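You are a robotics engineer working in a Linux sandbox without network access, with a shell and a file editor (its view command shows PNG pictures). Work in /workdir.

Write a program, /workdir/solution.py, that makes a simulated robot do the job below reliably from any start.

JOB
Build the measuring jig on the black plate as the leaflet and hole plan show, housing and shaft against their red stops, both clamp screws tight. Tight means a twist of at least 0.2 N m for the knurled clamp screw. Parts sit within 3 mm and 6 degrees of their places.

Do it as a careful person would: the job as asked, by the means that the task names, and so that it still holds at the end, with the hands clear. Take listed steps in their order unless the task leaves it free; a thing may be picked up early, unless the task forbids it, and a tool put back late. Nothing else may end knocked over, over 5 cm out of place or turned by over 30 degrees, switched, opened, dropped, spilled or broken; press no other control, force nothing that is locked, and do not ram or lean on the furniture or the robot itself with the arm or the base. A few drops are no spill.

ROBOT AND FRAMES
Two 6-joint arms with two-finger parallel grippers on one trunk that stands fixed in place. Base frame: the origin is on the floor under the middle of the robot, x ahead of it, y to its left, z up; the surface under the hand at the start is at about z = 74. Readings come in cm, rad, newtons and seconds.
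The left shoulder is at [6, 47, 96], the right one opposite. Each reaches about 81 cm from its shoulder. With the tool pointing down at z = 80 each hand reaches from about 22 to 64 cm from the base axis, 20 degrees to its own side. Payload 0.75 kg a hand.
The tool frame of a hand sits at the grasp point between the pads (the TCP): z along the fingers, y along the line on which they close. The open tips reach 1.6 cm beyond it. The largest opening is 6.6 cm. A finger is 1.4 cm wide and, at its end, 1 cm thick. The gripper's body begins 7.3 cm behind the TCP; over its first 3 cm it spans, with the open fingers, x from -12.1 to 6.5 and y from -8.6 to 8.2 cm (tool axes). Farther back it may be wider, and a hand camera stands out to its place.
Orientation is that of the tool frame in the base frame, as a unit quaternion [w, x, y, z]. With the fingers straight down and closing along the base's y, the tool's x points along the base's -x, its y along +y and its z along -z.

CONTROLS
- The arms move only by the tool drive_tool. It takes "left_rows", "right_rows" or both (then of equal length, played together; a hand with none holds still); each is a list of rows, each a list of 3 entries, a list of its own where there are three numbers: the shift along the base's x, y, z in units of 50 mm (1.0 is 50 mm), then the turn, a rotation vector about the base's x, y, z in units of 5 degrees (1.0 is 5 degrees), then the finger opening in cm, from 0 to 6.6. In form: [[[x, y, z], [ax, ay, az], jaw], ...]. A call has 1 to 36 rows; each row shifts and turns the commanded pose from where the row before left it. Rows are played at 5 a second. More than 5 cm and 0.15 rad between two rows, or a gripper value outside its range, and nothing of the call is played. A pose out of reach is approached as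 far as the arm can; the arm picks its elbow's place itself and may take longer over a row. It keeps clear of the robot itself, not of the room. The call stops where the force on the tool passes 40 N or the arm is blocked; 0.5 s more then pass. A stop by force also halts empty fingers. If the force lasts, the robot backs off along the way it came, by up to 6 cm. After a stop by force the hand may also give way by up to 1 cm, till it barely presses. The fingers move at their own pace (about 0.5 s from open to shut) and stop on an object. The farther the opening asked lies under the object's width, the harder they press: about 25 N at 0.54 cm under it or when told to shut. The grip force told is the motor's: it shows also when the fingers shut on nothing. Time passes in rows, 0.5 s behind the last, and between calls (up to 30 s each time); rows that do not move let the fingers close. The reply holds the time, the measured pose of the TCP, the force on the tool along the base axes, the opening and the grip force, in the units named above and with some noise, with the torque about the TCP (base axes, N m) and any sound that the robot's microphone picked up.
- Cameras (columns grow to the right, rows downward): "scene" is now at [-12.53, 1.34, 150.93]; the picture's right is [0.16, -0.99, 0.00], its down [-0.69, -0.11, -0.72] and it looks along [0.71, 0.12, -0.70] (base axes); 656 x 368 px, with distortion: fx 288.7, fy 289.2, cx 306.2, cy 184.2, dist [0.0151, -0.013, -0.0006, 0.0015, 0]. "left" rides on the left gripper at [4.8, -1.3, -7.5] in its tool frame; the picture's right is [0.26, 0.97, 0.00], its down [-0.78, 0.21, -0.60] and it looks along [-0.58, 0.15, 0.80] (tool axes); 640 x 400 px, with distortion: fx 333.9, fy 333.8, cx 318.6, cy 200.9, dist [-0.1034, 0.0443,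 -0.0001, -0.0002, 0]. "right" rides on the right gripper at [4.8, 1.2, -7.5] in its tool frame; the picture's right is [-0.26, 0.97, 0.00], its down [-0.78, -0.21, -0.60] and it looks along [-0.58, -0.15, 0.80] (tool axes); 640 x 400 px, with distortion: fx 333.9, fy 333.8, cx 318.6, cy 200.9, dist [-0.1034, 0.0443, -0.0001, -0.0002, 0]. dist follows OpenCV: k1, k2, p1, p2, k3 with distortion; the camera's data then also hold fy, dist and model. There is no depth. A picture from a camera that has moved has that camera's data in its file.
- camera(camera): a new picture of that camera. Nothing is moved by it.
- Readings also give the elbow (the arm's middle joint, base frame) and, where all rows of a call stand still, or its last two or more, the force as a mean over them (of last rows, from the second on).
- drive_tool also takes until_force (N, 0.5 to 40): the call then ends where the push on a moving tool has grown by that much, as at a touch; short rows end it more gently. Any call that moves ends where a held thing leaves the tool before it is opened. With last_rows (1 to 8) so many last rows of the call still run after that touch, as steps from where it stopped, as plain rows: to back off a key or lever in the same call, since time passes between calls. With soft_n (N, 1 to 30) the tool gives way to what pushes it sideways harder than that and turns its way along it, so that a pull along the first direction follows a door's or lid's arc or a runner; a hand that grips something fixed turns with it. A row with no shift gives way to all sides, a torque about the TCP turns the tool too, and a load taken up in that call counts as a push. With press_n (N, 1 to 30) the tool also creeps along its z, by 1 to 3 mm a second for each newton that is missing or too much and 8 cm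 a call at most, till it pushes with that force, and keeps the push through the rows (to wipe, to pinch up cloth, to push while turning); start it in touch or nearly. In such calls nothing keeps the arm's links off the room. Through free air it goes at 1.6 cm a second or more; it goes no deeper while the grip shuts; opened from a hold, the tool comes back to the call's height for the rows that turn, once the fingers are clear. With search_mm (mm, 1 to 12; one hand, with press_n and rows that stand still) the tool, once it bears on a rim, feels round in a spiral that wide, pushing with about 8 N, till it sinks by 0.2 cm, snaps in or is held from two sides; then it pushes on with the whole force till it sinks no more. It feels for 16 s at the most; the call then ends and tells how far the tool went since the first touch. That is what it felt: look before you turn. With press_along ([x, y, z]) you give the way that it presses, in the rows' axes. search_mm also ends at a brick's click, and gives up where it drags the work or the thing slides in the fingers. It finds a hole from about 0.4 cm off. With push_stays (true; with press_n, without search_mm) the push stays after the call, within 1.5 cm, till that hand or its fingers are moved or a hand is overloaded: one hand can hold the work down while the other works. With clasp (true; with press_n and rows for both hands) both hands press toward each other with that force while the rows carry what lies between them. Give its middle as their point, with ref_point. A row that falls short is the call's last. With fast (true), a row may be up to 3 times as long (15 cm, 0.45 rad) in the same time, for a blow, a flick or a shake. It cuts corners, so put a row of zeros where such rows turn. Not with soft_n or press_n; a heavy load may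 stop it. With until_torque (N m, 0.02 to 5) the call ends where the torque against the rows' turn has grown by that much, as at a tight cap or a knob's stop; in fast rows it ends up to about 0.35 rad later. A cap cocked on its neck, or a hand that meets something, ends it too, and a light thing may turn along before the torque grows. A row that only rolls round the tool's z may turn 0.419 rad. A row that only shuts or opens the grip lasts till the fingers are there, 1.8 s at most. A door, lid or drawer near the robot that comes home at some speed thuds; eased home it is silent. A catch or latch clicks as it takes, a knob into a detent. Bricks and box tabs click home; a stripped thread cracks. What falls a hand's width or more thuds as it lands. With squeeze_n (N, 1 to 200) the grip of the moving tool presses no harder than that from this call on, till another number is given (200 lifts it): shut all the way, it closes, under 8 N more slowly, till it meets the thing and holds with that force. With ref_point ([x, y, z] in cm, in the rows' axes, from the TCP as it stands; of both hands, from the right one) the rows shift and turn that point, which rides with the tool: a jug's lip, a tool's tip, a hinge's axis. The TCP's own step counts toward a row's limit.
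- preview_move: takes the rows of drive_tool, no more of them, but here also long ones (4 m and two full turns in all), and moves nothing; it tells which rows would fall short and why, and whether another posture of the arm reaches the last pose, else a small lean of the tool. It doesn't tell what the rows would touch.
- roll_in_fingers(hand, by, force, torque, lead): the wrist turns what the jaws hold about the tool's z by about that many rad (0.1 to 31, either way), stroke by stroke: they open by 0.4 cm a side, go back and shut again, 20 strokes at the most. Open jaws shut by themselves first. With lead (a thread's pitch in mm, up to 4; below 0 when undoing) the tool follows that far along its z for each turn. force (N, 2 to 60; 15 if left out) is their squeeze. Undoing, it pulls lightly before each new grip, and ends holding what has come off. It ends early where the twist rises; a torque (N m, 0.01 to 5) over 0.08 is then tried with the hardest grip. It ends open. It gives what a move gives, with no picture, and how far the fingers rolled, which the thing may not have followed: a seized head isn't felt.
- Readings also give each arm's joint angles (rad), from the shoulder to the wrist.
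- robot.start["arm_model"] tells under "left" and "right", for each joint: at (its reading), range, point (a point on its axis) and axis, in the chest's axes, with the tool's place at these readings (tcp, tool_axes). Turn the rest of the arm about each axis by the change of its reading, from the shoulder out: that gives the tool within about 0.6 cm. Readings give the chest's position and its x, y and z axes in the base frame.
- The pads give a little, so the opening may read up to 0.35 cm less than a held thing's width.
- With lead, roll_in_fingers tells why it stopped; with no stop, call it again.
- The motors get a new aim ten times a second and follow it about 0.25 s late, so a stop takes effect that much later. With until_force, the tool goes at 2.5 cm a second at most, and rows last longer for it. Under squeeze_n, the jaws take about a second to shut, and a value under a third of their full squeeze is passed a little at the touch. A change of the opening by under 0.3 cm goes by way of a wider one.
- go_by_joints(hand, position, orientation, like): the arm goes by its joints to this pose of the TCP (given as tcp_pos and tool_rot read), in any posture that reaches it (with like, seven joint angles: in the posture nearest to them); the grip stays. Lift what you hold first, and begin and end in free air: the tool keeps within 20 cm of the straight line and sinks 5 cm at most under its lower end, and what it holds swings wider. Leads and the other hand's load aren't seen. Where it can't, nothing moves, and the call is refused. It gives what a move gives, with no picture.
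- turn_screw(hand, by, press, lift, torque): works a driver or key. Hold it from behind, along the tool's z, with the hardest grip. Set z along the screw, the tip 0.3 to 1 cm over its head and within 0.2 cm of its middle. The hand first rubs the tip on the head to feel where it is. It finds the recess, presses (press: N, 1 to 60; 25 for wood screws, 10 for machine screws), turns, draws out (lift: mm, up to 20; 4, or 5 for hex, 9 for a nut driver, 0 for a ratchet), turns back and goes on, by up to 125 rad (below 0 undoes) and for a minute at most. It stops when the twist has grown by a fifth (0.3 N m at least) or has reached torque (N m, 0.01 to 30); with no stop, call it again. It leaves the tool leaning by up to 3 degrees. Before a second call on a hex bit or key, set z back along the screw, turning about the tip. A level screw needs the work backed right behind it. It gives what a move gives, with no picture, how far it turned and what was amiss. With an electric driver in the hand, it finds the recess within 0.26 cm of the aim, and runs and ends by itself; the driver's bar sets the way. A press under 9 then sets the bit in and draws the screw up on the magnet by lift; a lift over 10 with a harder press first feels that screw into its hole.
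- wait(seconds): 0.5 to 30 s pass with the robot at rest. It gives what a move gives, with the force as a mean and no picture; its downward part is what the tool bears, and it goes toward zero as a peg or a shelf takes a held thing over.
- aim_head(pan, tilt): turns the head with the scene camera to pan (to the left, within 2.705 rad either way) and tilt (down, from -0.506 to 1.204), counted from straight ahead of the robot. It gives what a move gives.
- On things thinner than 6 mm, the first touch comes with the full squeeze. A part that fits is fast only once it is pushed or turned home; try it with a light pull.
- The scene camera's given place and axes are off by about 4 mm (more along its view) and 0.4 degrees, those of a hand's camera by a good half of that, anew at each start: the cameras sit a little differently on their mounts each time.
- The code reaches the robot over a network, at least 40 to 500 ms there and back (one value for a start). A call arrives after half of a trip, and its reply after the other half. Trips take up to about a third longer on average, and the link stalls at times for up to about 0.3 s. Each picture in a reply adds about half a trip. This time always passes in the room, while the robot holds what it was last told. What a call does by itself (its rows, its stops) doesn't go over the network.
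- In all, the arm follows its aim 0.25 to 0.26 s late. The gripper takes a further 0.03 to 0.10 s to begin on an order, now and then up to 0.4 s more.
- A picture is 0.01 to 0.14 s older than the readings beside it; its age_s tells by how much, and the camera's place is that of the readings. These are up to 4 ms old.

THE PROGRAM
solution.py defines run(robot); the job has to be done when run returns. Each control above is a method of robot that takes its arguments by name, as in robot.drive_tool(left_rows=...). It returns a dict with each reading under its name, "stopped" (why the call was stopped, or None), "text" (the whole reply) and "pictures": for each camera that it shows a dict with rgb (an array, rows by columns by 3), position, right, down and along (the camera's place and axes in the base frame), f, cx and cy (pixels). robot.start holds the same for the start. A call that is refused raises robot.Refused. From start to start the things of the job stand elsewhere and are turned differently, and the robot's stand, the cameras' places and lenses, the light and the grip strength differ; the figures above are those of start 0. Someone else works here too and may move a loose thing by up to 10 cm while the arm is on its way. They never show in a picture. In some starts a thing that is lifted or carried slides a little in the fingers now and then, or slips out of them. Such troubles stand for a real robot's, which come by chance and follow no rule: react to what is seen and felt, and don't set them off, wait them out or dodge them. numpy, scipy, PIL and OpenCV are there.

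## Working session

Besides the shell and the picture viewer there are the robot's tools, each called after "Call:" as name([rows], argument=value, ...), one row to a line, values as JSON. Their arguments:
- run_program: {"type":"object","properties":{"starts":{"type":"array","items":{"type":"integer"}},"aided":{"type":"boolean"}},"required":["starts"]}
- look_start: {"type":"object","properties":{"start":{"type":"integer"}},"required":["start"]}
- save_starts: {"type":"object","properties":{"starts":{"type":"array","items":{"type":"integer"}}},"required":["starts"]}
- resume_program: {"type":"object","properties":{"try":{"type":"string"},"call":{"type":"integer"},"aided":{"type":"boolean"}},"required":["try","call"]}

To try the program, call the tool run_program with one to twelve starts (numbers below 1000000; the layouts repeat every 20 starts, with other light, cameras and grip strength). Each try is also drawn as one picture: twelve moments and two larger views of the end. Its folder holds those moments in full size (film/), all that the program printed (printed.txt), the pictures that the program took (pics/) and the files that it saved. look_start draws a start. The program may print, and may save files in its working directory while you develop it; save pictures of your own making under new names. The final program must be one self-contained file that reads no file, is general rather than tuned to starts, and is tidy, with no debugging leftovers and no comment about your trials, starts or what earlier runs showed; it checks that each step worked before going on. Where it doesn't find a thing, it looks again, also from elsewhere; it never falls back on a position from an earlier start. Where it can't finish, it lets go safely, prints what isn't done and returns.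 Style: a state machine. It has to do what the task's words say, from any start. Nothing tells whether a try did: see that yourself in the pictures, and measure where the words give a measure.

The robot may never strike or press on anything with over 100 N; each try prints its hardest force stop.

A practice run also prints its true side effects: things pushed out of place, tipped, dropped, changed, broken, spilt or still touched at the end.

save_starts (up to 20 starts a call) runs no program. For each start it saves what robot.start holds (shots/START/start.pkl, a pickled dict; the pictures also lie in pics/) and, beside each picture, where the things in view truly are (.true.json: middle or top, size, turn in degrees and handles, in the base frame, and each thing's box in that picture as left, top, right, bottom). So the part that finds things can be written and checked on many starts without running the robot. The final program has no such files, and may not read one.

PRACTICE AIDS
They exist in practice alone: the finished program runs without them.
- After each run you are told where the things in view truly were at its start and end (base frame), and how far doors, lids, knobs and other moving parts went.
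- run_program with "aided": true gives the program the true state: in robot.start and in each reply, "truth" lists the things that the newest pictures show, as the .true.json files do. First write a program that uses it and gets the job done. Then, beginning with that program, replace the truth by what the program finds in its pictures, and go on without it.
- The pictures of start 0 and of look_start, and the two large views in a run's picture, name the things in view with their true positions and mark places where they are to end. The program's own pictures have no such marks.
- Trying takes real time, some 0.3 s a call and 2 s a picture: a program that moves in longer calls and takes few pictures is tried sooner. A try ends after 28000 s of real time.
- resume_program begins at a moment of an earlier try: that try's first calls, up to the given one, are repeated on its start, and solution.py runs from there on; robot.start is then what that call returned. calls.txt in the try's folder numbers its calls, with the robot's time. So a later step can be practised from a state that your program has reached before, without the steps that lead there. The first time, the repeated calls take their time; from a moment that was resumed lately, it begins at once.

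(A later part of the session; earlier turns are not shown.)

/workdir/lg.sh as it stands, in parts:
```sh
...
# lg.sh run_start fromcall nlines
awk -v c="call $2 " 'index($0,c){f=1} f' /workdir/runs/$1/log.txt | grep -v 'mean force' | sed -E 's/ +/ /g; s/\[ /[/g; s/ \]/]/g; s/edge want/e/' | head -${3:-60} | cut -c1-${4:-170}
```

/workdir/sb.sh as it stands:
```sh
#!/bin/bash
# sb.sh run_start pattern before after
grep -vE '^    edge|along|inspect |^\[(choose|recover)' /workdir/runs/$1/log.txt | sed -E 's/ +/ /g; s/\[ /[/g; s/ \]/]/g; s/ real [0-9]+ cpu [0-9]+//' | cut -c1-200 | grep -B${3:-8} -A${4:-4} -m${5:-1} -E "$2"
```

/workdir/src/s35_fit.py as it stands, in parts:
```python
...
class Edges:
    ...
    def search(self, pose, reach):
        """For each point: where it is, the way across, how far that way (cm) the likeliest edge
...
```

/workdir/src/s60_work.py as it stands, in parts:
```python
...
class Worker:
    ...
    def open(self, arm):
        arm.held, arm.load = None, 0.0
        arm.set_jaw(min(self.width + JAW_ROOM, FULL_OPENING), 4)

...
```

View /workdir/v.png

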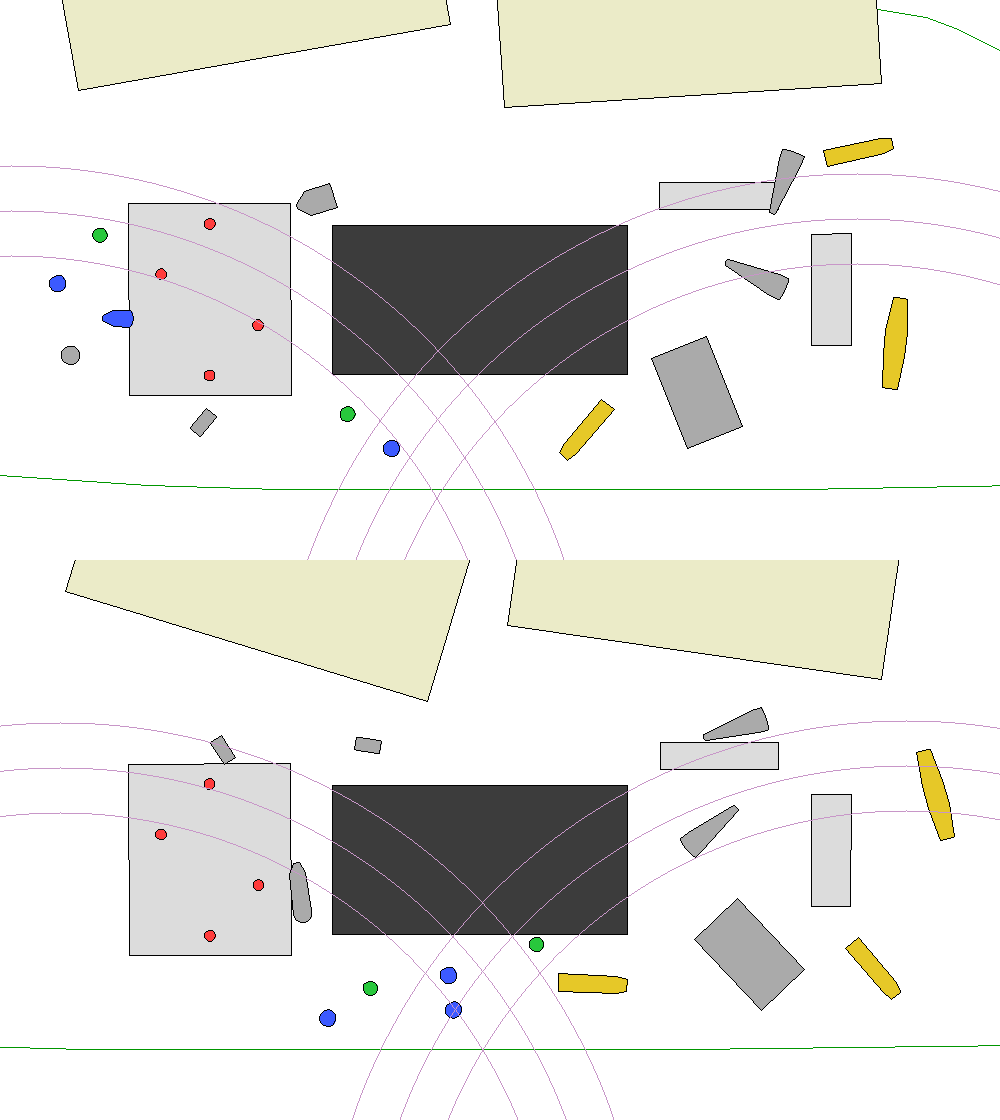

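```bash
cd /workdir; for s in 9 15 7; do echo "== $s"; awk '/^\[tighten\]/{f=1} f' runs/017_start$s/log.txt | grep -E "^\[tighten|arc|stroke|screw 0|SETBACK|!!" | sed -E 's/ +/ /g; s/\[ /[/g; s/ \]/]/g; s/ pic [0-9]+ sim [0-9]+ real [0-9]+ cpu [0-9]+//; s/screw (0\.[0-9]+) \[[^ ]+ [^ ]+ ([^ ]+)\].*/z \2/' | cut -c1-130 | head -44; done
```

```text
== 9
[tighten] call 864 
 arc left 90.0 22.500000000000004 -0.3826834323650899
 z 4.82
 stroke 2.5 2.5 twist 0.10 [-0.02, -0.03, 0.11] [-9.7, 6.4, -0.1] [-0.81 -0.36 0.66 -0.27 -0.33 0.46]
 stroke 2.46 2.46 twist 0.04 [-0.04, -0.17, 0.11] [-12.3, 8.0, 0.9] [-0.59 -0.88 1.3 -0.44 -0.42 0.06]
 stroke 2.5 2.5 twist -0.05 [0.03, -0.34, 0.09] [-12.2, 9.1, -0.6] [-0.47 -0.46 0.79 -0.2 -0.2 -0.08]
 z 4.73
 stroke 2.49 2.49 twist -0.06 [0.08, -0.31, 0.07] [-14.8, 8.7, -1.0] [-0.49 -0.29 -1.05 -0.35 -0.4 -0.18]
 stroke 2.46 2.46 twist -0.05 [0.03, -0.3, 0.08] [-14.4, 11.8, 1.0] [-0.45 0.63 0.95 -0.21 -0.22 -0.15]
 stroke 2.48 2.49 twist -0.08 [-0.01, -0.39, 0.08] [-14.3, 10.2, 0.2] [-0.58 -1.68 -0.22 -0.2 -0.27 -0.39]
 z 4.65
 stroke 2.45 2.44 twist 0.02 [0.02, -0.22, 0.11] [-14.3, 10.9, 1.5] [-0.56 0.04 1.54 -0.2 -0.2 -0.07]
 stroke 2.47 2.47 twist 0.08 [-0.07, -0.08, 0.11] [-11.7, 7.6, 1.3] [-0.56 -1.2 1.1 -0.6 -0.39 0.24]
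 stroke 2.46 2.46 twist -0.09 [0.12, -0.29, 0.03] [-14.1, 12.6, 3.5] [-0.43 -0.29 1.79 -0.37 -0.26 -0.3]
 z 4.55
 stroke 2.46 2.46 twist 0.02 [0.04, -0.18, 0.1] [-13.8, 9.9, 1.7] [-0.33 -0.58 0.09 -0.27 -0.21 0.27]
 stroke 2.47 2.47 twist -0.07 [-0.2, -0.28, 0.05] [-13.0, 10.7, 1.8] [-0.6 -0.89 0.52 -0.35 -0.33 0.13]
 stroke 2.45 2.45 twist 0.04 [0.02, -0.11, 0.09] [-11.4, 6.6, 0.4] [-0.63 -0.01 1.15 -0.59 -0.4 0.25]
 z 4.44
 stroke 2.48 2.48 twist -0.09 [-0.13, -0.46, 0.1] [-12.4, 10.1, 0.0] [-0.5 0.12 0.11 -0.19 -0.43 -0.34]
 stroke 2.46 2.46 twist -0.06 [-0.01, -0.31, 0.07] [-14.9, 12.0, 0.3] [-0.51 -0.68 0.13 -0.21 -0.41 -0.26]
 stroke 2.46 2.46 twist -0.10 [0.05, -0.39, 0.06] [-14.1, 8.9, 0.3] [-0.39 -0.17 -1.68 -0.11 -0.51 -0.31]
 z 4.34
 stroke 2.46 2.46 twist -0.11 [-0.17, -0.47, 0.09] [-11.3, 6.7, 0.2] [-0.67 -0.3 -0.04 -0.36 -0.38 -0.09]
 stroke 2.45 2.45 twist -0.09 [0.06, -0.33, 0.05] [-13.9, 9.9, 1.8] [-0.43 -0.16 1.13 -0.03 -0.36 -0.03]
 stroke 2.46 2.46 twist -0.07 [-0.05, -0.41, 0.1] [-15.6, 12.3, 2.2] [-0.52 -0.06 0.84 -0.03 -0.39 -0.18]
 z 4.26
 stroke 2.46 2.46 twist -0.02 [-0.05, -0.3, 0.1] [-14.0, 10.2, 1.9] [-0.62 -0.47 -0.04 -0.03 -0.42 -0.34]
 stroke 2.45 2.45 twist -0.01 [0.06, -0.21, 0.08] [-14.6, 10.8, 1.8] [-0.4 0.12 1.18 -0.19 -0.33 0.14]
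 stroke 2.46 2.47 twist -0.08 [0.1, -0.36, 0.07] [-16.0, 12.9, 3.5] [-0.49 -0.26 1.17 -0.03 -0.55 -0.14]
 z 4.16
 stroke 2.45 2.45 twist 0.16 [0.01, -0.32, 0.29] [-15.5, 10.8, -1.6] [-0.48 1.13 -3.35 0.15 0.15 0.79]
 stroke 2.47 2.48 twist 0.34 [-0.09, -0.14, 0.4] [-13.1, 8.1, 0.4] [-0.56 -1.01 1.25 -0.36 0.25 1.26]
 stroke 2.45 2.45 twist 0.33 [-0.06, -0.42, 0.5] [-14.5, 10.5, 1.5] [-0.4 -2.08 0.35 -0.11 0.16 1.18]
 z 4.12
[tighten] call 1128 
 arc left 150.0 0.0 -1.2246467991473532e-16
 z 4.8
 stroke 2.5 2.5 twist 0.05 [0.16, 0.36, 0.05] [9.5, -9.6, -0.4] [-0.57 0.24 0.2 -0.36 -0.23 0.31]
 stroke 2.46 2.46 twist 0.09 [-0.01, 0.13, 0.09] [6.1, -5.8, -2.6] [-0.6 0.86 -1.1 -0.11 -0.16 0.15]
 stroke 2.44 2.44 twist 0.06 [-0.07, 0.17, 0.06] [3.5, -4.4, -2.2] [-0.68 0.75 1.53 -0.27 -0.16 0.06]
 z 4.63
 stroke 2.46 2.46 twist 0.06 [0.05, 0.18, 0.06] [7.0, -7.5, -1.5] [-0.47 0.37 0.05 -0.13 -0.16 0.08]
 stroke 2.47 2.47 twist 0.01 [0.32, 0.48, 0.01] [9.1, -9.5, 1.4] [-0.46 0.35 2.09 -0.29 -0.15 0.16]
== 15
[tighten] call 947 
 arc left 120.0 33.750000000000014 -0.5555702330196023
 z 4.88
 stroke 2.51 2.51 twist -0.11 [0.02, -0.29, 0.08] [-15.1, 11.1, 2.4] [-1.21 -0.53 0.15 -0.25 0.1 0.16]
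 stroke 2.48 2.48 twist -0.15 [-0.01, -0.41, 0.12] [-16.6, 10.8, 1.4] [-1.11 -0.26 -1.06 -0.11 0.02 -0.52]
 stroke 2.49 2.48 twist -0.12 [0.06, -0.32, 0.08] [-16.9, 12.1, 2.5] [-1.28 -0.67 0.02 -0.32 0.18 -0.38]
 z 4.76
 stroke 2.51 2.51 twist 0.02 [0.08, -0.19, 0.13] [-16.0, 11.1, 2.0] [-1.47 -0.86 0.11 -0.18 0.01 -0.33]
 stroke 2.47 2.47 twist -0.08 [-0.1, -0.29, 0.12] [-17.7, 15.0, 2.8] [-1.03 0.43 -0.33 0.17 0.24 -0.54]
 stroke 2.49 2.48 twist -0.10 [-0.14, -0.3, 0.12] [-15.3, 11.2, 1.9] [-1.38 -0.25 0.1 -0. 0.01 -0.25]
 z 4.64
 stroke 2.53 2.53 twist -0.07 [-0.11, -0.25, 0.11] [-17.7, 12.3, 2.6] [-1.21 -0.58 0.7 0.02 0.27 -0.53]
 stroke 2.48 2.48 twist -0.05 [-0.16, -0.22, 0.12] [-16.9, 12.3, 3.8] [-1.06 0.13 -0.63 0.09 0.17 -0.49]
 stroke 2.51 2.5 twist -0.06 [-0.17, -0.2, 0.1] [-16.2, 11.3, 2.3] [-1.62 -1.25 -0.19 -0.11 -0.08 -0.29]
 z 4.52
 stroke 2.51 2.51 twist -0.08 [0.07, -0.26, 0.08] [-17.7, 13.4, 2.7] [-1.01 0.07 -0.05 -0.02 -0.2 -0.33]
 stroke 2.48 2.48 twist -0.08 [-0.1, -0.29, 0.12] [-16.8, 11.9, 2.8] [-1.2 -0. 1.02 0.14 -0.29 -0.04]
 stroke 2.47 2.46 twist -0.04 [-0.16, -0.25, 0.15] [-16.2, 11.0, 2.1] [-1.36 -0.56 0.64 -0.16 0.16 -0.37]
 z 4.4
 stroke 2.49 2.49 twist -0.07 [-0.1, -0.29, 0.13] [-16.4, 12.3, 2.4] [-1.26 -0.33 -0.83 0.18 0.01 -0.15]
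 stroke 2.47 2.47 twist -0.09 [-0.13, -0.31, 0.13] [-16.4, 11.0, 2.0] [-1.16 0.26 -0.01 0.15 -0.07 -0.39]
 stroke 2.46 2.46 twist -0.09 [-0.14, -0.29, 0.12] [-17.1, 12.7, 3.0] [-0.94 0.15 0.56 -0.09 0.01 -0.49]
 z 4.28
 stroke 2.49 2.49 twist -0.01 [-0.09, -0.2, 0.13] [-14.5, 7.3, 2.1] [-1.31 -0.38 1.45 -0.18 -0.33 0.28]
 stroke 2.48 2.49 twist 0.12 [-0.02, -0.12, 0.2] [-15.5, 8.8, 2.6] [-1.44 -0.5 1.09 -0.2 -0.01 0.44]
 stroke 2.51 2.48 twist 0.09 [-0.1, -0.19, 0.23] [-15.1, 8.7, 2.4] [-1.9 -1.53 0.53 -0.21 0.07 0.14]
 z 4.21
 stroke 2.48 2.5 twist 0.16 [-0.11, -0.11, 0.25] [-16.7, 10.1, 2.4] [-1.42 -1.23 -0.62 0.08 0.39 0.42]
 stroke 2.49 2.49 twist 0.20 [-0.01, -0.13, 0.29] [-15.6, 9.8, 4.0] [-2.09 -2.41 0.63 -0.17 0.25 0.68]
 stroke 2.48 2.51 twist 0.20 [-0.12, -0.1, 0.28] [-15.3, 9.1, 0.9] [-1.35 -0.2 -1.23 0.18 0.37 0.71]
 z 4.2
SETBACK the clamp screw is not where it was
[search] call 1130 
search 0 2 [] []
[tighten] call 1187 
 arc left 150.0 0.0 -1.2246467991473532e-16
 z 4.8
 stroke 2.48 2.48 twist 0.01 [-0.11, -0.03, 0.01] [2.7, -4.3, -3.0] [-1.04 0.22 1.25 -0.03 -0. -0.16]
 stroke 2.49 2.49 twist 0.04 [0.27, 0.21, 0.04] [11.2, -12.5, -2.8] [-0.94 -0.43 -1.16 -0.26 0.24 0.19]
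 stroke 2.48 2.47 twist 0.03 [0.24, -0.03, 0.03] [8.0, -10.2, -1.5] [-1. 0.24 0.67 0.14 0.17 0.16]
 z 4.63
 stroke 2.5 2.5 twist 0.03 [0.2, -0.05, 0.03] [6.8, -7.9, -1.2] [-0.48 0.09 1.33 0.05 0.09 0.31]
 stroke 2.49 2.49 twist 0.03 [0.23, -0.07, 0.03] [6.0, -7.7, -1.2] [-0.66 0.13 0.92 -0.19 0.31 0.16]
 stroke 2.47 2.47 twist -0.00 [-0.03, -0.14, 0.0] [3.4, -3.8, -0.3] [-0.52 -0.14 1.31 -0.19 -0. 0.18]
== 7
[tighten] call 815 
 arc left 104.99999999999999 22.500000000000004 -0.3826834323650899
 z 4.78
 stroke 2.48 2.49 twist -0.05 [-0.05, -0.34, 0.09] [-14.4, 12.1, 3.1] [0.37 0.4 0.71 -0.12 0.12 0.01]
 stroke 2.46 2.46 twist -0.04 [-0.03, -0.38, 0.12] [-12.0, 11.5, 1.6] [0.19 0.64 0.57 -0.23 -0.06 0.28]
 stroke 2.46 2.46 twist -0.11 [-0.09, -0.41, 0.06] [-14.3, 12.8, 3.6] [0.33 -0.12 1.55 -0.14 -0.2 0.07]
 z 4.67
 stroke 2.47 2.47 twist -0.08 [0.01, -0.38, 0.08] [-14.9, 11.1, 3.8] [0.34 1.18 1.39 -0.47 0.01 0.1]
 stroke 2.49 2.49 twist -0.06 [-0.04, -0.4, 0.11] [-14.6, 11.0, 1.9] [0.45 0.55 0.77 -0.21 0.02 -0.14]
 stroke 2.5 2.5 twist -0.06 [-0.11, -0.37, 0.1] [-13.0, 11.3, 2.1] [0.25 0.28 0.63 -0.4 -0.11 -0.04]
 z 4.57
 stroke 2.48 2.48 twist -0.00 [-0.25, -0.33, 0.15] [-11.2, 8.8, -0.9] [0.01 -0.43 -0.42 -0.64 -0.11 0.28]
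 stroke 2.47 2.46 twist 0.03 [-0.12, -0.18, 0.11] [-14.0, 11.3, -1.2] [-0.03 0.03 -0.82 -0.04 -0.08 0.28]
 stroke 2.5 2.5 twist 0.08 [-0.27, -0.11, 0.14] [-12.9, 11.3, 2.1] [0.37 0.08 1.42 -0.3 -0.12 0.37]
 z 4.46
 stroke 2.49 2.49 twist -0.00 [-0.15, -0.27, 0.12] [-14.4, 12.4, 4.4] [0.43 -0.08 0.89 -0.23 0.03 -0.07]
 stroke 2.49 2.47 twist 0.02 [-0.17, -0.27, 0.14] [-12.6, 8.6, 2.5] [0.15 -0.95 -0.13 -0.31 -0.18 0.06]
 stroke 2.51 2.51 twist -0.09 [-0.03, -0.35, 0.06] [-14.6, 10.5, 4.2] [0.42 0.28 -0.98 -0.14 -0.03 0.02]
 z 4.35
 stroke 2.49 2.49 twist 0.03 [0.05, -0.12, 0.08] [-11.6, 9.0, 1.7] [0.16 0.86 -1.25 -0.08 -0.27 0.06]
 stroke 2.47 2.47 twist -0.08 [-0.01, -0.39, 0.08] [-14.6, 12.1, 3.2] [0.43 -0.63 0.21 -0.24 -0.15 -0.2]
 stroke 2.49 2.49 twist -0.05 [0.04, -0.31, 0.07] [-15.8, 13.4, 4.7] [0.31 0.84 -0.42 0.02 0.06 -0.32]
 z 4.25
 stroke 2.47 2.47 twist 0.00 [-0.14, -0.26, 0.12] [-12.1, 8.8, 4.3] [-0.16 -3.4 5.12 -0.69 -0.7 -0.17]
 stroke 2.53 2.53 twist -0.04 [0.0, -0.33, 0.1] [-13.4, 9.6, 1.5] [0.03 -0.16 -0.92 -0.18 -0.29 -0.51]
 stroke 2.48 2.47 twist -0.07 [-0.03, -0.42, 0.11] [-14.9, 11.3, 2.6] [0.18 -1. 0.43 -0.49 -0.11 -0.54]
 z 4.13
 stroke 2.49 2.48 twist 0.13 [-0.14, -0.11, 0.18] [-13.0, 8.3, 1.7] [0.13 -1.47 0.97 -0.71 0.13 0.23]
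 stroke 2.46 2.47 twist 0.24 [-0.07, -0.18, 0.32] [-13.1, 8.4, 1.8] [0.1 -0.27 0.39 -0.24 -0.06 0.26]
 stroke 2.46 2.48 twist 0.22 [-0.11, -0.22, 0.32] [-13.2, 9.2, 0.9] [0.03 -1.11 0.28 -0.44 0.24 0.46]
 z 4.11
[search] call 978 
search 0 3 ['clamp screw'] [[7.0, -11.0], [5.0, -5.0], [-8.0, -28.0], [14.0, -26.0]]
search 1 6 ['clamp screw'] [[6.0, -4.0], [14.0, -26.0], [-10.0, -30.0], [-3.0, 5.0]]
search 2 9 [] []
[tighten] call 1063 
 arc left 150.0 0.0 -1.2246467991473532e-16
 z 4.82
 stroke 2.47 2.47 twist 0.09 [-0.12, -0.11, 0.09] [5.3, -7.2, -6.2] [0.33 -1.18 1.09 0.02 0.11 0.27]
 stroke 2.52 2.52 twist -0.01 [0.39, 0.08, -0.01] [9.6, -11.6, 0.6] [0.81 -1.31 1.29 -0.09 0.13 0.16]
 stroke 2.46 2.48 twist 0.01 [0.47, 0.13, 0.01] [9.8, -11.7, -1.3] [0.01 -0.73 1.8 -0.21 0.14 0.26]
 z 4.63
 stroke 2.46 2.46 twist 0.01 [0.42, 0.06, 0.01] [11.2, -13.4, -2.9] [0.66 -1.07 1.51 -0.16 0.35 0.12]
 stroke 2.5 2.5 twist 0.05 [0.16, 0.07, 0.05] [9.4, -12.0, -7.9] [0.5 -1.2 0.15 -0.08 0.11 0.12]
```

```bash
cd /workdir; for s in 9 15 13 3; do echo "== $s"; grep -E "^\[tighten|arc|stroke|screw 0|SETBACK|!!" runs/017_start$s/log.txt | sed -E 's/ +/ /g; s/\[ /[/g; s/ \]/]/g; s/ pic [0-9]+ sim [0-9]+ real [0-9]+ cpu [0-9]+//; s/screw (0\.[0-9]+) \[[^ ]+ [^ ]+ ([^ ]+)\].*/z \2/' | cut -c1-170 | grep -B7 -A3 -m1 "cut short"; done
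```

```text
== 9
 z 4.17
 stroke 2.46 2.46 twist -0.01 [0.04, 0.24, -0.01] [13.4, -13.6, -8.1] [-0.82 0.31 -2.39 -0.54 -0.37 0.03]
 stroke 2.47 2.47 twist 0.25 [-0.01, -0.13, 0.25] [4.4, -3.6, -5.7] [-0.19 4.98 0.24 0.37 -0.14 1.29]
 stroke 2.48 2.51 twist 0.33 [0.03, 0.27, 0.33] [13.3, -10.6, -2.8] [-0.43 3.78 1.19 -0.2 -0.2 1.39]
 z 4.11
 !! 1265 stopped in row 14 (left hand): the force on the tool passed its limit at 40 N (the readings are from after the stop); the commanded pose is now the measured one 
 stroke 2.48 0.0 twist 0.03 [-0.24, -0.16, 0.02] [5.3, -3.9, -1.7] [15.34 -6.26 2.62 -3.59 -1.2 77.97]
SETBACK the stroke round the screw was cut short
[tighten] call 1279 
 arc left 150.0 0.0 -1.2246467991473532e-16
 z 4.1
== 15
 stroke 2.5 2.47 twist 0.05 [-0.07, -0.09, 0.05] [10.0, -13.4, -6.8] [-0.93 -1. 2.44 -0.44 -0.02 -0.1]
 stroke 2.49 2.49 twist 0.04 [0.2, 0.23, 0.04] [12.8, -15.9, -2.6] [-1.05 -1. 0.17 -0.36 0.21 -0.26]
 z 4.17
 stroke 2.47 2.47 twist 0.05 [-0.02, 0.06, 0.05] [14.7, -16.7, -6.4] [-0.86 -1.13 -0.86 -0.57 0.21 0.08]
 stroke 2.49 2.49 twist 0.20 [0.03, -0.04, 0.2] [8.9, -9.5, -3.7] [-0.69 4.64 0.39 -0. 0.45 0.88]
 !! 1316 stopped in row 16 (left hand): the force on the tool passed its limit at 54 N (the readings are from after the stop); the commanded pose is now the measured one 
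 stroke 2.5 0.01 twist 0.01 [-0.17, -0.08, 0.01] [-0.7, 1.7, -0.8] [14.75 -7.93 4.55 -4.01 -1.03 60.13]
SETBACK the stroke round the screw was cut short
[tighten] call 1332 
 arc left 150.0 0.0 -1.2246467991473532e-16
 z 4.11
== 13
 stroke 2.47 2.47 twist 0.06 [0.22, 0.17, 0.06] [10.1, -10.8, -10.4] [-0.14 0.63 -1.13 0.45 0.47 0.25]
 stroke 2.47 2.47 twist 0.00 [0.14, 0.02, 0.0] [5.3, -7.8, -7.5] [0.92 0.19 1.55 0.21 0.25 -0.11]
 stroke 2.45 2.45 twist -0.01 [0.39, 0.02, -0.02] [6.9, -8.5, -5.9] [-0.06 0.25 1.74 0.26 0.93 0.24]
 z 4.1
 stroke 2.47 2.47 twist -0.00 [-0.09, -0.18, 0.0] [0.8, -1.5, -12.6] [0.24 0.31 0.72 0.26 0.7 0.49]
 !! 1179 stopped in row 23 (left hand): the held thing left the tool; the commanded pose is now the measured one {'stopped in row 23 (left hand)': 'the held thing left th
 stroke 2.52 0.01 twist -0.03 [0.02, -0.06, -0.03] [-1.4, -0.5, 2.2] [-17.6 2.1 -0.24 1.84 3.27 0.8]
SETBACK the stroke round the screw was cut short
[tighten] call 1192 
 arc left 150.0 0.0 -1.2246467991473532e-16
 z 4.07
== 3
 stroke 2.49 2.45 twist 0.14 [0.06, -0.04, 0.15] [-18.5, -24.9, 3.0] [1.98 -1.44 8.6 -0.53 0.35 0.3]
 stroke 2.47 2.47 twist -0.02 [0.47, -0.13, 0.07] [-17.7, -23.7, 0.4] [0.3 -0.86 -0.2 -0.59 1.18 0.29]
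 z 4.31
 stroke 2.45 2.45 twist 0.11 [0.08, 0.02, 0.12] [-19.8, -25.9, 4.5] [2. -1.54 9.39 -0.44 0.46 0.77]
 stroke 2.47 2.47 twist 0.16 [0.15, -0.02, 0.19] [-17.9, -26.4, 2.2] [4.61 -2.56 8.12 -0.56 0.37 0.64]
 !! 877 stopped in row 4 (right hand): the held thing left the tool; the commanded pose is now the measured one {'stopped in row 4 (right hand)': 'the held thing left the
 stroke 2.48 0.0 twist -0.03 [0.15, -0.07, -0.06] [-10.8, -11.2, -0.2] [2.18 5.54 22.96 -0.86 -1.23 149.24]
SETBACK the stroke round the screw was cut short
[tighten] call 890 
 arc right 150.0 11.250000000000005 -0.19509032201612836
 z 4.19
```

```bash
cd /workdir; sed -n 1,75p src/s35_fit.py; cat sub.py; cat lint.py | head -30
```

```text
# ---------------------------------------------------------------------------------------------
# Fitting shapes to the edges in pictures
# ---------------------------------------------------------------------------------------------

def ramp(values, low, high):
    return np.clip((values - low) / (high - low), 0, 1)


def hidden(bodies, eye, points, grow=0.05):
    """Which points have one of the (shape, pose) bodies between them and the eye."""
    covered = np.zeros(len(points), bool)
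    for shape, pose in bodies:
        local = apply(inverse(pose), np.vstack([eye, points]))
        sight = local[1:] - local[0]
        nearest = np.clip(sight @ (shape.centre - local[0]) / (sight * sight).sum(1), 0, 1)
        near = length(local[0] + nearest[:, None] * sight - shape.centre) < shape.radius + grow
        if near.any():
            covered[near] |= shape.entry(local[0], sight[near], grow) < 1 - (3 * grow + 0.1) / length(sight[near])
    return covered


class View(Camera):
    """A picture; `fingers` are the bodies of the hand that took it, and `slack` is how far (cm) the
    picture may be out of line with others."""

    def __init__(self, picture, pose, fingers=(), slack=0.04):
        super().__init__(picture, pose)
        self.rgb, self.fingers, self.slack = picture['rgb'], list(fingers), slack
        self.grey = cv2.cvtColor(self.rgb, cv2.COLOR_RGB2GRAY).astype(np.float32)
        self.smooth = cv2.GaussianBlur(self.rgb.astype(np.float32), (0, 0), 0.7)

    def shows(self, points, bodies=(), margin=3):
        seen = self.inside(self.pixels(points), margin)
        seen[seen] = ~(hidden(self.fingers, place(self.pose), points[seen], 0.1)
                       | hidden(bodies, place(self.pose), points[seen]))
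        return seen

    def contrast(self, profiles):
        """Strength of the steps along colour profiles; a change of hue counts more than one of shade."""
        mean = profiles.mean(-2, keepdims=True) + 12
        steps = (profiles[..., 2:, :] - profiles[..., :-2, :]) / length(mean)[..., None]
        shade = (steps * unit(mean)).sum(-1)
        return np.sqrt(shade ** 2 + 6 * np.maximum((steps * steps).sum(-1) - shade ** 2, 0))


class HandView(View):
    """A picture from a hand's camera. It follows later changes of the arm's calibration."""

    def __init__(self, arm):
        self.picture = arm.robot.camera(camera=arm.side)['pictures'][arm.side]
        arm.joints = backward(inverse(arm.shoulder) @ camera_pose(self.picture) @ inverse(arm.mount))
        self.arm, self.joints, self.opening = arm, arm.joints, arm.opening
        super().__init__(self.picture, np.eye(4))
        self.update()

    def update(self):
        self.tool = self.arm.tool(self.joints)
        self.pose, self.fingers = self.tool @ self.arm.lens(), finger_bodies(self.tool, self.opening)


class Edges:
    """The edge points of a posed shape that one view shows."""

    def __init__(self, view, shape, pose, bodies):
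        index, across, outline = shape.edges(apply(inverse(pose), place(view.pose)[None])[0])
        seen = view.shows(apply(pose, shape.points[index]), bodies)
        index, self.view, self.outline = index[seen], view, outline[seen]
        self.points, self.across = shape.points[index], across[seen]
        sight = unit(apply(pose, self.points) - place(view.pose))
        self.lengths = shape.lengths[index] * length(np.cross(shape.tangents[index] @ pose[:3, :3].T, sight))
        self.weights = self.lengths * np.where(self.outline, 1.0, 0.5)
        self.offset = np.zeros(3)

def sub(f,a,b,n=1):
    f=[x for x in __import__('glob').glob('/workdir/src/'+f+'*')][0]
    s=open(f).read(); assert s.count(a)==n,(f,a,s.count(a)); open(f,'w').write(s.replace(a,b))
import dis,builtins,sys,ast
src=open('/workdir/solution.py').read(); code=compile(src,'solution.py','exec'); ns={}; exec(code,ns)
used=set()
def walk(c):
    for i in dis.get_instructions(c):
        if i.opname in('LOAD_GLOBAL','LOAD_NAME'):
            used.add(i.argval)
            if i.opname=='LOAD_GLOBAL' and i.argval not in ns and not hasattr(builtins,i.argval): print('UNDEFINED',i.argval,'in',c.co_name)
    for k in c.co_consts:
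        if hasattr(k,'co_code'): walk(k)
walk(code)
T=ast.parse(src); stored={n.attr for n in ast.walk(T) if isinstance(n,ast.Attribute) and isinstance(n.ctx,ast.Store)}|{n.name for n in ast.walk(T) if isinstance(n,ast.FunctionDef)}|{t.id for c in ast.walk(T) if isinstance(c,ast.ClassDef) for n in c.body if isinstance(n,(ast.Assign,ast.AnnAssign)) for t in ast.walk(n) if isinstance(t,ast.Name)}
for n in ast.walk(T):
    if isinstance(n,ast.Attribute) and isinstance(n.value,ast.Name) and n.value.id in('self','arm','cell','part','kind','thing','view','job') and n.attr not in stored: print('UNKNOWN ATTR',n.value.id,n.attr,n.lineno)
if len(sys.argv)>1:
    attrs={n.attr for n in ast.walk(T) if isinstance(n,ast.Attribute) and isinstance(n.ctx,ast.Load)}
    print('unused',[k for k in ns if k not in used and not k.startswith('__')],[k for k in stored if k not in attrs and k not in used and not k.startswith('__')])
```

```bash
cd /workdir; ./sb.sh 017_start3 "no proper hold" 12 3; echo; ./sb.sh 017_start15 "slid too far" 10 8; echo;  ./sb.sh 017_start7 "not found" 6 3; echo; ./sb.sh 017_start10 "not where it was" 4 2 2
```

```text
 truth [-13.2 5.1 -1.5] yaw -119.0 tilt 0 est-true [-17.98 56.15 -1.59]
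[search] call 657 pic 119 sim 1033 
search 0 2 [] []
[inspect] call 664 pic 121 sim 1043 
 trim 14 [-0.83 -0.08 0.52 0.01 0.11 -0.07]
 trim 19 [0.34 0.2 -0.45 0.06 -0.12 0.02]
 trim 19 [0.09 -0.65 -0.23 -0.1 0.09 0.06]
[fetch] call 673 pic 124 sim 1058 strap [-12.13 1.43 -1.78] > D4 left cost 1.3 lean 2d w1.8
 locate ['0.96', '0.99', '0.99'] [-1.63 2.04 1.72 1.12 1.64 0.15] [-12.28 1.62 -2.11]
 locate ['0.98', '0.75', '1.02', '1.02'] [-0.22 -0.22 0.23 0. -0. 0.] [-12.3 1.6 -2.08]
 locate ['0.98', '1.01', '1.01'] [0.04 0.03 0.03 0.04 0.02 -0.01] [-12.3 1.6 -2.08]
 grip [-0.99 -0. -0.54 -0. -0.17 -0.] 0.03 1.8
SETBACK the fingers have no proper hold of the strap
 truth [-12.3 1.7 -1.5] yaw -117.0 tilt 0 est-true [1.3 -1.5 0.28]
[search] call 685 pic 127 sim 1077 
search 0 2 [] []

 trim 24 [0.07 0.14 -0.2 -0.06 0.03 -0.01]
[fetch] call 626 pic 120 sim 1179 housing [-9.72 -25.41 -0.72] > the rests right cost 3.2 lean 39c w3.5
 locate ['0.85', '0.85', '0.85'] [1.28 -0.77 -0.59 0.5 0.05 -0.16] [-11.17 -25.43 -2.18]
 locate ['0.85', '0.88', '0.88'] [0.1 0.28 0.08 -0.01 0.01 -0.07] [-11.16 -25.4 -2.17]
 locate ['0.85', '0.88', '0.88'] [-0.08 0.13 0.17 -0.02 -0. 0.] [-11.17 -25.39 -2.16]
 grip [2.56 -0. -0.05 0. 0.23 -0.] 3.53 3.5
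 truth [-9.7 -25.4 -0.6] yaw 32.0 tilt 0 est-true [1.12 -0.6 -1.59]
[put] call 639 pic 123 sim 1208 lean 40c
 no rings 22
 in hand 0.56 0.85 26.0 [0.5 0.44 -1.1 -0.92 -9.59 -0.83] 3.55
SETBACK the housing has slid too far in the fingers
 truth [1.7 2.3 5.5] yaw -89.0 tilt 9 est-true [-0.36 -0.38 -1.15]
 no rings 19
 in hand 0.85 0.85 26.6 [0.23 -0.09 -0.17 -0.26 -1.79 -0.24] 3.55
 laid -0.21 [0.44 0.19 -2.07 0.02 -0.03 -0.37]
 no rings 20
 locate ['0.87', '0.83', '0.83'] [-0.28 -1.68 0.55 0.6 -1.13 0.23] [-8.31 -26.59 -2.13]
[inspect] call 657 pic 126 sim 1245 
 trim 26 [-0.83 0.39 0.27 0.05 -0.05 -0.07]

[prepare] call 0 pic 0 sim 0 
[survey] call 39 pic 11 sim 83 
search 0 20 ['clamp screw'] [[-19.0, -44.0], [-17.0, -50.0], [-17.0, -26.0]]
search 1 23 ['clamp screw'] [[-9.0, 35.0], [24.0, 52.0], [3.0, 13.0], [-20.0, -15.0]]
search 2 26 ['clamp screw'] [[-19.0, 6.0], [-4.0, 26.0], [-20.0, -15.0]]
SETBACK not found: clamp screw
[fetch] call 95 pic 30 sim 219 rest post [-16.89 28.61 -0.37] > B3 left cost 0.5 lean 12d w1.8
 locate ['0.74', '0.79', '0.80'] [0.61 0.53 -0.35 -0.33 -0.65 -0.] [-16.83 28.67 -0.81]
 locate ['0.79', '0.84', '0.83'] [-0.05 -0.07 -0. -0. 0. -0.] [-16.84 28.66 -0.81]

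 truth [3. 6. 0.4] yaw 15.0 tilt 0 est-true [0.02 -0.03 1.06]
[fetch] call 137 pic 31 sim 337 rest post [-12.83 3.48 -0.38] > B5 left cost 3.1 lean 33c w1.8
 locate ['0.12', '0.16', '0.17'] [6.77 0.84 0.49 0.75 -0.52 -0.] [-12.15 3.56 -0.73]
 locate ['0.02', '0.07', '0.15', '0.10', '0.16', '0.17'] [7.69 -5.82 0.04 0.75 -0.52 -0.] [-12.06 2.89 -0.77]
SETBACK the rest post is not where it was
 truth [-16.7 2.9 -0.4] yaw 46.0 tilt 0 est-true [38.72 5.79 0.22]
[search] call 141 pic 32 sim 350 
--
 trim 22 [-0.07 0.05 -0.08 -0.05 -0.02 -0.03]
 confirm 0.19 8.2 [-0.02 -0.02 -0.09 -0.05 0.09 0.] []
 locate ['0.22', '0.36', '0.34'] [-2.48 1.81 -0.04 -0.38 -0.73 -0.] [-5.76 12.26 0.61]
 locate ['0.45', '0.43', '0.34', '0.45', '0.36', '0.51'] [-14.28 -9.34 0.06 -0.39 -0.71 0.] [-6.94 11.15 0.62]
SETBACK the reference ball is not where it was
 truth [-4.5 11.8 1.] yaw 88.0 tilt 89 est-true [-9.88 2.68 17.21]
[search] call 512 pic 90 sim 1018 
```

```bash
cd /workdir; awk '/^\[fetch\] call 471/{f=1} f' runs/017_start10/log.txt | sed -E 's/ +/ /g; s/\[ /[/g; s/ \]/]/g; s/edge want/e/; s/ dq.*//' | cut -c1-150 | head -58; sed -n 76,130p src/s35_fit.py
```

```text
[fetch] call 471 pic 83 sim 946 real 1005 cpu 56 reference ball [-3.65 19.98 -1.09] > E1 left cost 10.5 lean 44c w2.0
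 locate ['0.85', '0.87', '0.87'] [1.9 -0.5 -0.45 0.14 -1.14 0.02] [-1.36 20.18 -1.18]
 locate ['0.86', '0.44', '0.87', '0.87'] [-0.1 0.11 0. -0. 0.03 0.06] [-1.37 20.19 -1.18]
 e [2.15 -0.03 -2.75] left [0.78 -0.93 0.29 0.08 -0.07 -0.11] F [-4.9, 2.9, 4.9]
 e [0.78 -0.93 0.29] left [-0.58 0.65 -0.48 0.41 0.13 0.29] F [-0.8, -1.6, -2.5]
 locate ['0.84', '0.86', '0.86'] [-0.31 0.07 0.44 -0. 0.01 0.07] [-1.4 20.2 -1.13]
 grip [0.29 0. -0.44 -0. 0.09 0.] 1.84 2.0
 e [0.01 -0. 10.] left [0.86 -2.22 1.25 -0.36 0.24 -1.07] F [1.7, -1.0, -4.9]
 e [0.86 -2.22 10.] left [0.35 -0.79 0.75 -0.45 0.65 -1.01] F [2.4, -0.9, -6.5]
 truth [-3.6 20. -1.1] yaw -89.0 tilt 89 est-true [1.01 -0.6 -0.31]
[put] call 485 pic 86 sim 969 real 1028 cpu 56 lean 45d
 trim 10 [-0. 0.13 -0.31 0.08 -0.01 0.03]
 in hand 0.64 0.86 6.6 [-2.21 -0.41 0.4 -0.09 13.67 -0.11] 1.84
 trim 15 [0.01 -0.17 -0.1 0.08 0.04 0.01]
 in hand 0.84 0.84 6.1 [0.01 -0.11 -0.03 -0.07 0.02 -0.05] 1.84
 e [1.35 1.09 -8.28] left [-0.02 -0.82 1.26 -0.26 -0.6 0.34] F [-4.5, 3.1, 2.3]
 e [-0.02 -0.82 -3.] left [-0.22 1.74 1.58 -0.05 -0.46 0.19] F [-6.7, 6.6, 2.2]
 along -0.12 at 0.01 -0.12 h -0.28
 e [-0.22 1.74 -3.] left [-3.88 0.54 -2.68 -0.31 -0.21 -0.13] F [-0.3, -0.6, 4.3]
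 along -0.12 at 0.22 0.20 h -0.32
 e [-3.17 -0.02 -3.4] left [-2.74 -0.52 -3.14 -0.5 -0.29 -0.32] F [0.4, -0.5, 8.3]
 along -0.03 at 0.15 0.21 h -0.34
 e [-2.04 -1.08 -3.8] left [-3.04 -1.44 -3.52 -0.53 -0.19 -0.2] F [-2.6, 2.9, 8.5]
 along 0.06 at 0.21 0.30 h -0.37
 e [-2.33 -2. -4.2] left [-3.13 -1.57 -3.92 -0.05 -0.35 -0.29] F [0.9, 1.4, 8.4]
 along 0.15 at 0.30 0.32 h -0.40
 e [-2.43 -2.13 -4.2] left [-2.51 -0.42 -3.7 -0.15 0.01 0.18] F [-2.5, 2.2, 7.8]
 along 0.24 at 0.41 0.19 h -0.45
 missed
 e [-4.39 1.07 10.] left [3.57 -2.52 3.52 -1.42 -1.03 -0.32] F [0.9, -1.0, -4.9]
 e [3.57 -2.52 4.] left [2.01 -2.52 2.83 -1.17 -0.94 -0.37] F [1.7, -2.7, -4.8]
 trim 13 [-0.21 0. -0.25 0.02 0.01 0.]
 in hand 0.84 0.84 6.3 [0.01 0.01 -0.05 -0.03 -0.02 -0.02] 1.84
 e [0.56 -0.05 -3.] left [2.55 -3.06 5.23 -1.47 -1.67 -0.55] F [-6.5, 5.3, 2.3]
 along -0.22 at -0.61 0.08 h -0.48
 e [4.28 -4.43 -4.33] left [-2.39 -2.89 -1.79 -0.91 -0.95 0.15] F [-0.1, 1.1, 6.7]
 e [-2.39 -2.89 -3.] left [-3.24 -2.71 -2.76 -0.93 -0.59 -0.08] F [0.6, 1.2, 6.6]
 e [-3.24 -2.71 -4.] left [-3.41 -2.72 -3.67 -0.75 -0.59 -0.26] F [1.2, 0.5, 8.8]
 e [-3.41 -2.72 -5.] left [-3.88 -2.73 -4.57 -0.58 -0.6 -0.44] F [1.1, 1.2, 8.3]
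 pressed 0.37 [3.88 2.73 3.69 0.58 0.6 0.44]
 trim 22 [-0.07 0.05 -0.08 -0.05 -0.02 -0.03]
 confirm 0.19 8.2 [-0.02 -0.02 -0.09 -0.05 0.09 0.] []
 locate ['0.22', '0.36', '0.34'] [-2.48 1.81 -0.04 -0.38 -0.73 -0.] [-5.76 12.26 0.61]
 locate ['0.45', '0.43', '0.34', '0.45', '0.36', '0.51'] [-14.28 -9.34 0.06 -0.39 -0.71 0.] [-6.94 11.15 0.62]
SETBACK the reference ball is not where it was
 truth [-4.5 11.8 1.] yaw 88.0 tilt 89 est-true [-9.88 2.68 17.21]
[recover] call 512 pic 90 sim 1018 real 1074 cpu 57 
[choose] call 512 pic 90 sim 1018 real 1074 cpu 57 
[search] call 512 pic 90 sim 1018 real 1074 cpu 57 
search 0 2 [] []
[choose] call 519 pic 92 sim 1042 real 1094 cpu 58 
[inspect] call 519 pic 92 sim 1042 real 1094 cpu 58 
 trim 26 [-0.04 0.48 0.41 -0.04 -0.03 0.07]
 trim 29 [0.18 -0.36 0.13 0.05 0.02 0.11]
 trim 20 [-0.11 0.01 -0.34 0.03 0.04 0.02]
 inspect stop pin C2 False 0.86 28.8 [0.05 0.02 -0.05 0.17 -0.02 -0.] []
 inspect stop pin A3 False 0.87 29.8 [0.22 -0.09 0.02 -0.1 -0.38 0.] []
 inspect stop pin A5 False 0.86 29.8 [0.27 -0.1 -0.01 -0.03 -0.78 0.] []
    def search(self, pose, reach):
        """For each point: where it is, the way across, how far that way (cm) the likeliest edge
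        lies, that edge's strength from 0 to 1, and the size of a pixel."""
        points, across = apply(pose, self.points) + self.offset, self.across @ pose[:3, :3].T
        pixels = self.view.pixels(points)
        way = (self.view.pixels(points + 0.01 * across) - pixels) / 0.01
        pixel = 1 / np.maximum(length(way), 1e-3)
        way *= pixel[:, None]
        spread = max(reach / np.median(pixel), 1.3)
        steps = np.arange(-int(2 * spread) - 2, int(2 * spread) + 3)
        line = pixels[:, None] + steps[:, None] * way[:, None]
        sideways = way[:, None, ::-1] * [1.5, -1.5]
        profiles = sample(self.view.smooth, np.array([line - sideways, line, line + sideways]))
        strength = self.view.contrast(profiles.mean(0))
        middle = strength[:, 1:-1]
        peaks = (middle >= strength[:, :-2]) & (middle > strength[:, 2:])
        merit = peaks * middle / (middle + 0.15) * np.exp(-0.5 * (steps[2:-2] / spread) ** 2)
        best, rows = merit.argmax(1), np.arange(len(points))
        found = steps[best + 2] + peak_offset(*(strength[rows, best + k] for k in range(3)))
        return points, across, found * pixel, ramp(middle[rows, best], 0.03, 0.14) * peaks[rows, best], pixel


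def fit(shape, pose, views, spread, bodies=(), reaches=(0.3, 0.2, 0.12, 0.07, 0.05), prior=None, pivot=None):
    """Move the pose onto the edges in the views, within `spread` (3 cm, 3 rad; outer axes) of the
    prior at the shape's pivot. Returns the pose, the share of its edges that are there, and their length."""
    middle = shift(*(shape.centre if pivot is None else pivot))
    prior = (pose if prior is None else prior) @ middle
    offsets = np.zeros((len(views), 3))
    for stage, reach in enumerate(reaches):
        if stage % 2 == 0:
            sets = [Edges(view, shape, pose, bodies) for view in views]
        rates, misses, weights, sizes = [], [], [], []
        for k, edges in enumerate(sets):
            if len(edges.points):
                edges.offset = offsets[k]
                points, across, found, strength, pixel = edges.search(pose, reach)
                rate = np.zeros((len(points), 6 + offsets.size))
                rate[:, :6] = np.c_[across, np.cross(points - place(pose @ middle), across)]
                rate[:, 6 + 3 * k:9 + 3 * k] = across
                rates.append(rate), misses.append(found), sizes.append(np.hypot(0.02, 0.45 * pixel))
                weights.append(np.c_[edges.weights, strength])
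        if not rates:
            return pose, 0.0, 0.0
        rates, misses, (weights, strength), sizes = np.vstack(rates), np.hstack(misses), np.vstack(weights).T, np.hstack(sizes)
        stiffness = 1 / np.r_[spread, np.repeat([view.slack for view in views], 3)] ** 2
        pull = np.r_[gap(pose @ middle, prior), -offsets.ravel()]
        step = np.zeros(len(pull))
        for scale in (1.0, 0.6, 0.4, 0.4):
            outlying = ((misses - rates @ step) / np.maximum(scale * reach, 1.3 * sizes)) ** 2
            trust = weights * strength / sizes ** 2 / (1 + outlying) ** 2
            step = np.linalg.solve(rates.T * trust @ rates + np.diag(stiffness), rates.T @ (trust * misses) + stiffness * pull)
        pose = nudged(pose @ middle, step[:6]) @ inverse(middle)
        offsets += step[6:].reshape(-1, 3)
    support = strength * np.exp(-0.5 * ((misses - rates @ step) / (2 * sizes)) ** 2)
    return pose, (weights @ support) / weights.sum(), weights.sum()
```

```bash
cd /workdir; cat > q.py <<'E'
import re,glob,numpy as np
rows=[]
for f in sorted(glob.glob('runs/01[67]_start*/log.txt')):
    L=open(f).read().split('\n'); kind=''
    for i,l in enumerate(L):
        if l.startswith('[fetch]'): kind=re.search(r'cpu \d+ (.*?) \[',l).group(1); w=l.split()[-1]
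        if l.startswith('   pressed'):
            h=float(l.split()[1]); v=np.array(l.split('[')[1].rstrip(']').split(),float)
            res='retry'
            for m in L[i+1:i+14]:
                if 'in hand' in m: break
                if m.startswith('   confirm'): res='ok' if float(m.split()[1])>.6 else 'BAD'
                if 'SETBACK' in m: res='BAD'
                if m.startswith('[choose') and res=='retry': res='stopover'
                if m.startswith('['): break
            rows.append((f.split('/')[1],kind,w,h,np.hypot(*v[:2]),res))
import collections
print(collections.Counter(r[-1] for r in rows))
for k in sorted({r[1] for r in rows}):
    R=np.array([r[3:5] for r in rows if r[1]==k and r[-1]=='ok']); print(k,len(R),'h',np.percentile(R[:,0],[0,10,50,90,100]).round(2),'lat',np.percentile(R[:,1],[50,90,100]).round(1))
for r in rows:
    if r[-1] in('BAD','retry'): print(r)
E
python3 q.py
```

```text
Counter({'ok': 291, 'stopover': 19, 'BAD': 2, 'retry': 1})
clamp screw 28 h [-0.04  0.09  0.24  0.39  0.4 ] lat [1.4 2.1 2.7]
heel post 36 h [-0.14 -0.12 -0.05  0.01  0.06] lat [1.  1.7 2.4]
reference ball 18 h [-0.27 -0.14 -0.1  -0.04 -0.01] lat [0.9 1.6 2.2]
rest post 58 h [-0.15 -0.06  0.    0.08  0.25] lat [1.1 1.5 2.5]
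stop pin 86 h [-0.1  -0.07 -0.01  0.07  0.23] lat [1.1 1.8 3.1]
strap 30 h [-0.17 -0.14 -0.08  0.03  0.05] lat [1.3 2.5 3.7]
vee block 35 h [-0.35 -0.08 -0.04  0.02  0.14] lat [1.4 2.2 2.6]
('016_start16', 'stop pin', 'w1.2', 0.48, np.float64(2.4977790134437434), 'retry')
('017_start10', 'reference ball', 'w2.0', 0.37, np.float64(4.744185915412674), 'BAD')
('017_start2', 'rest post', 'w1.8', -0.01, np.float64(1.6951696080333674), 'BAD')
```

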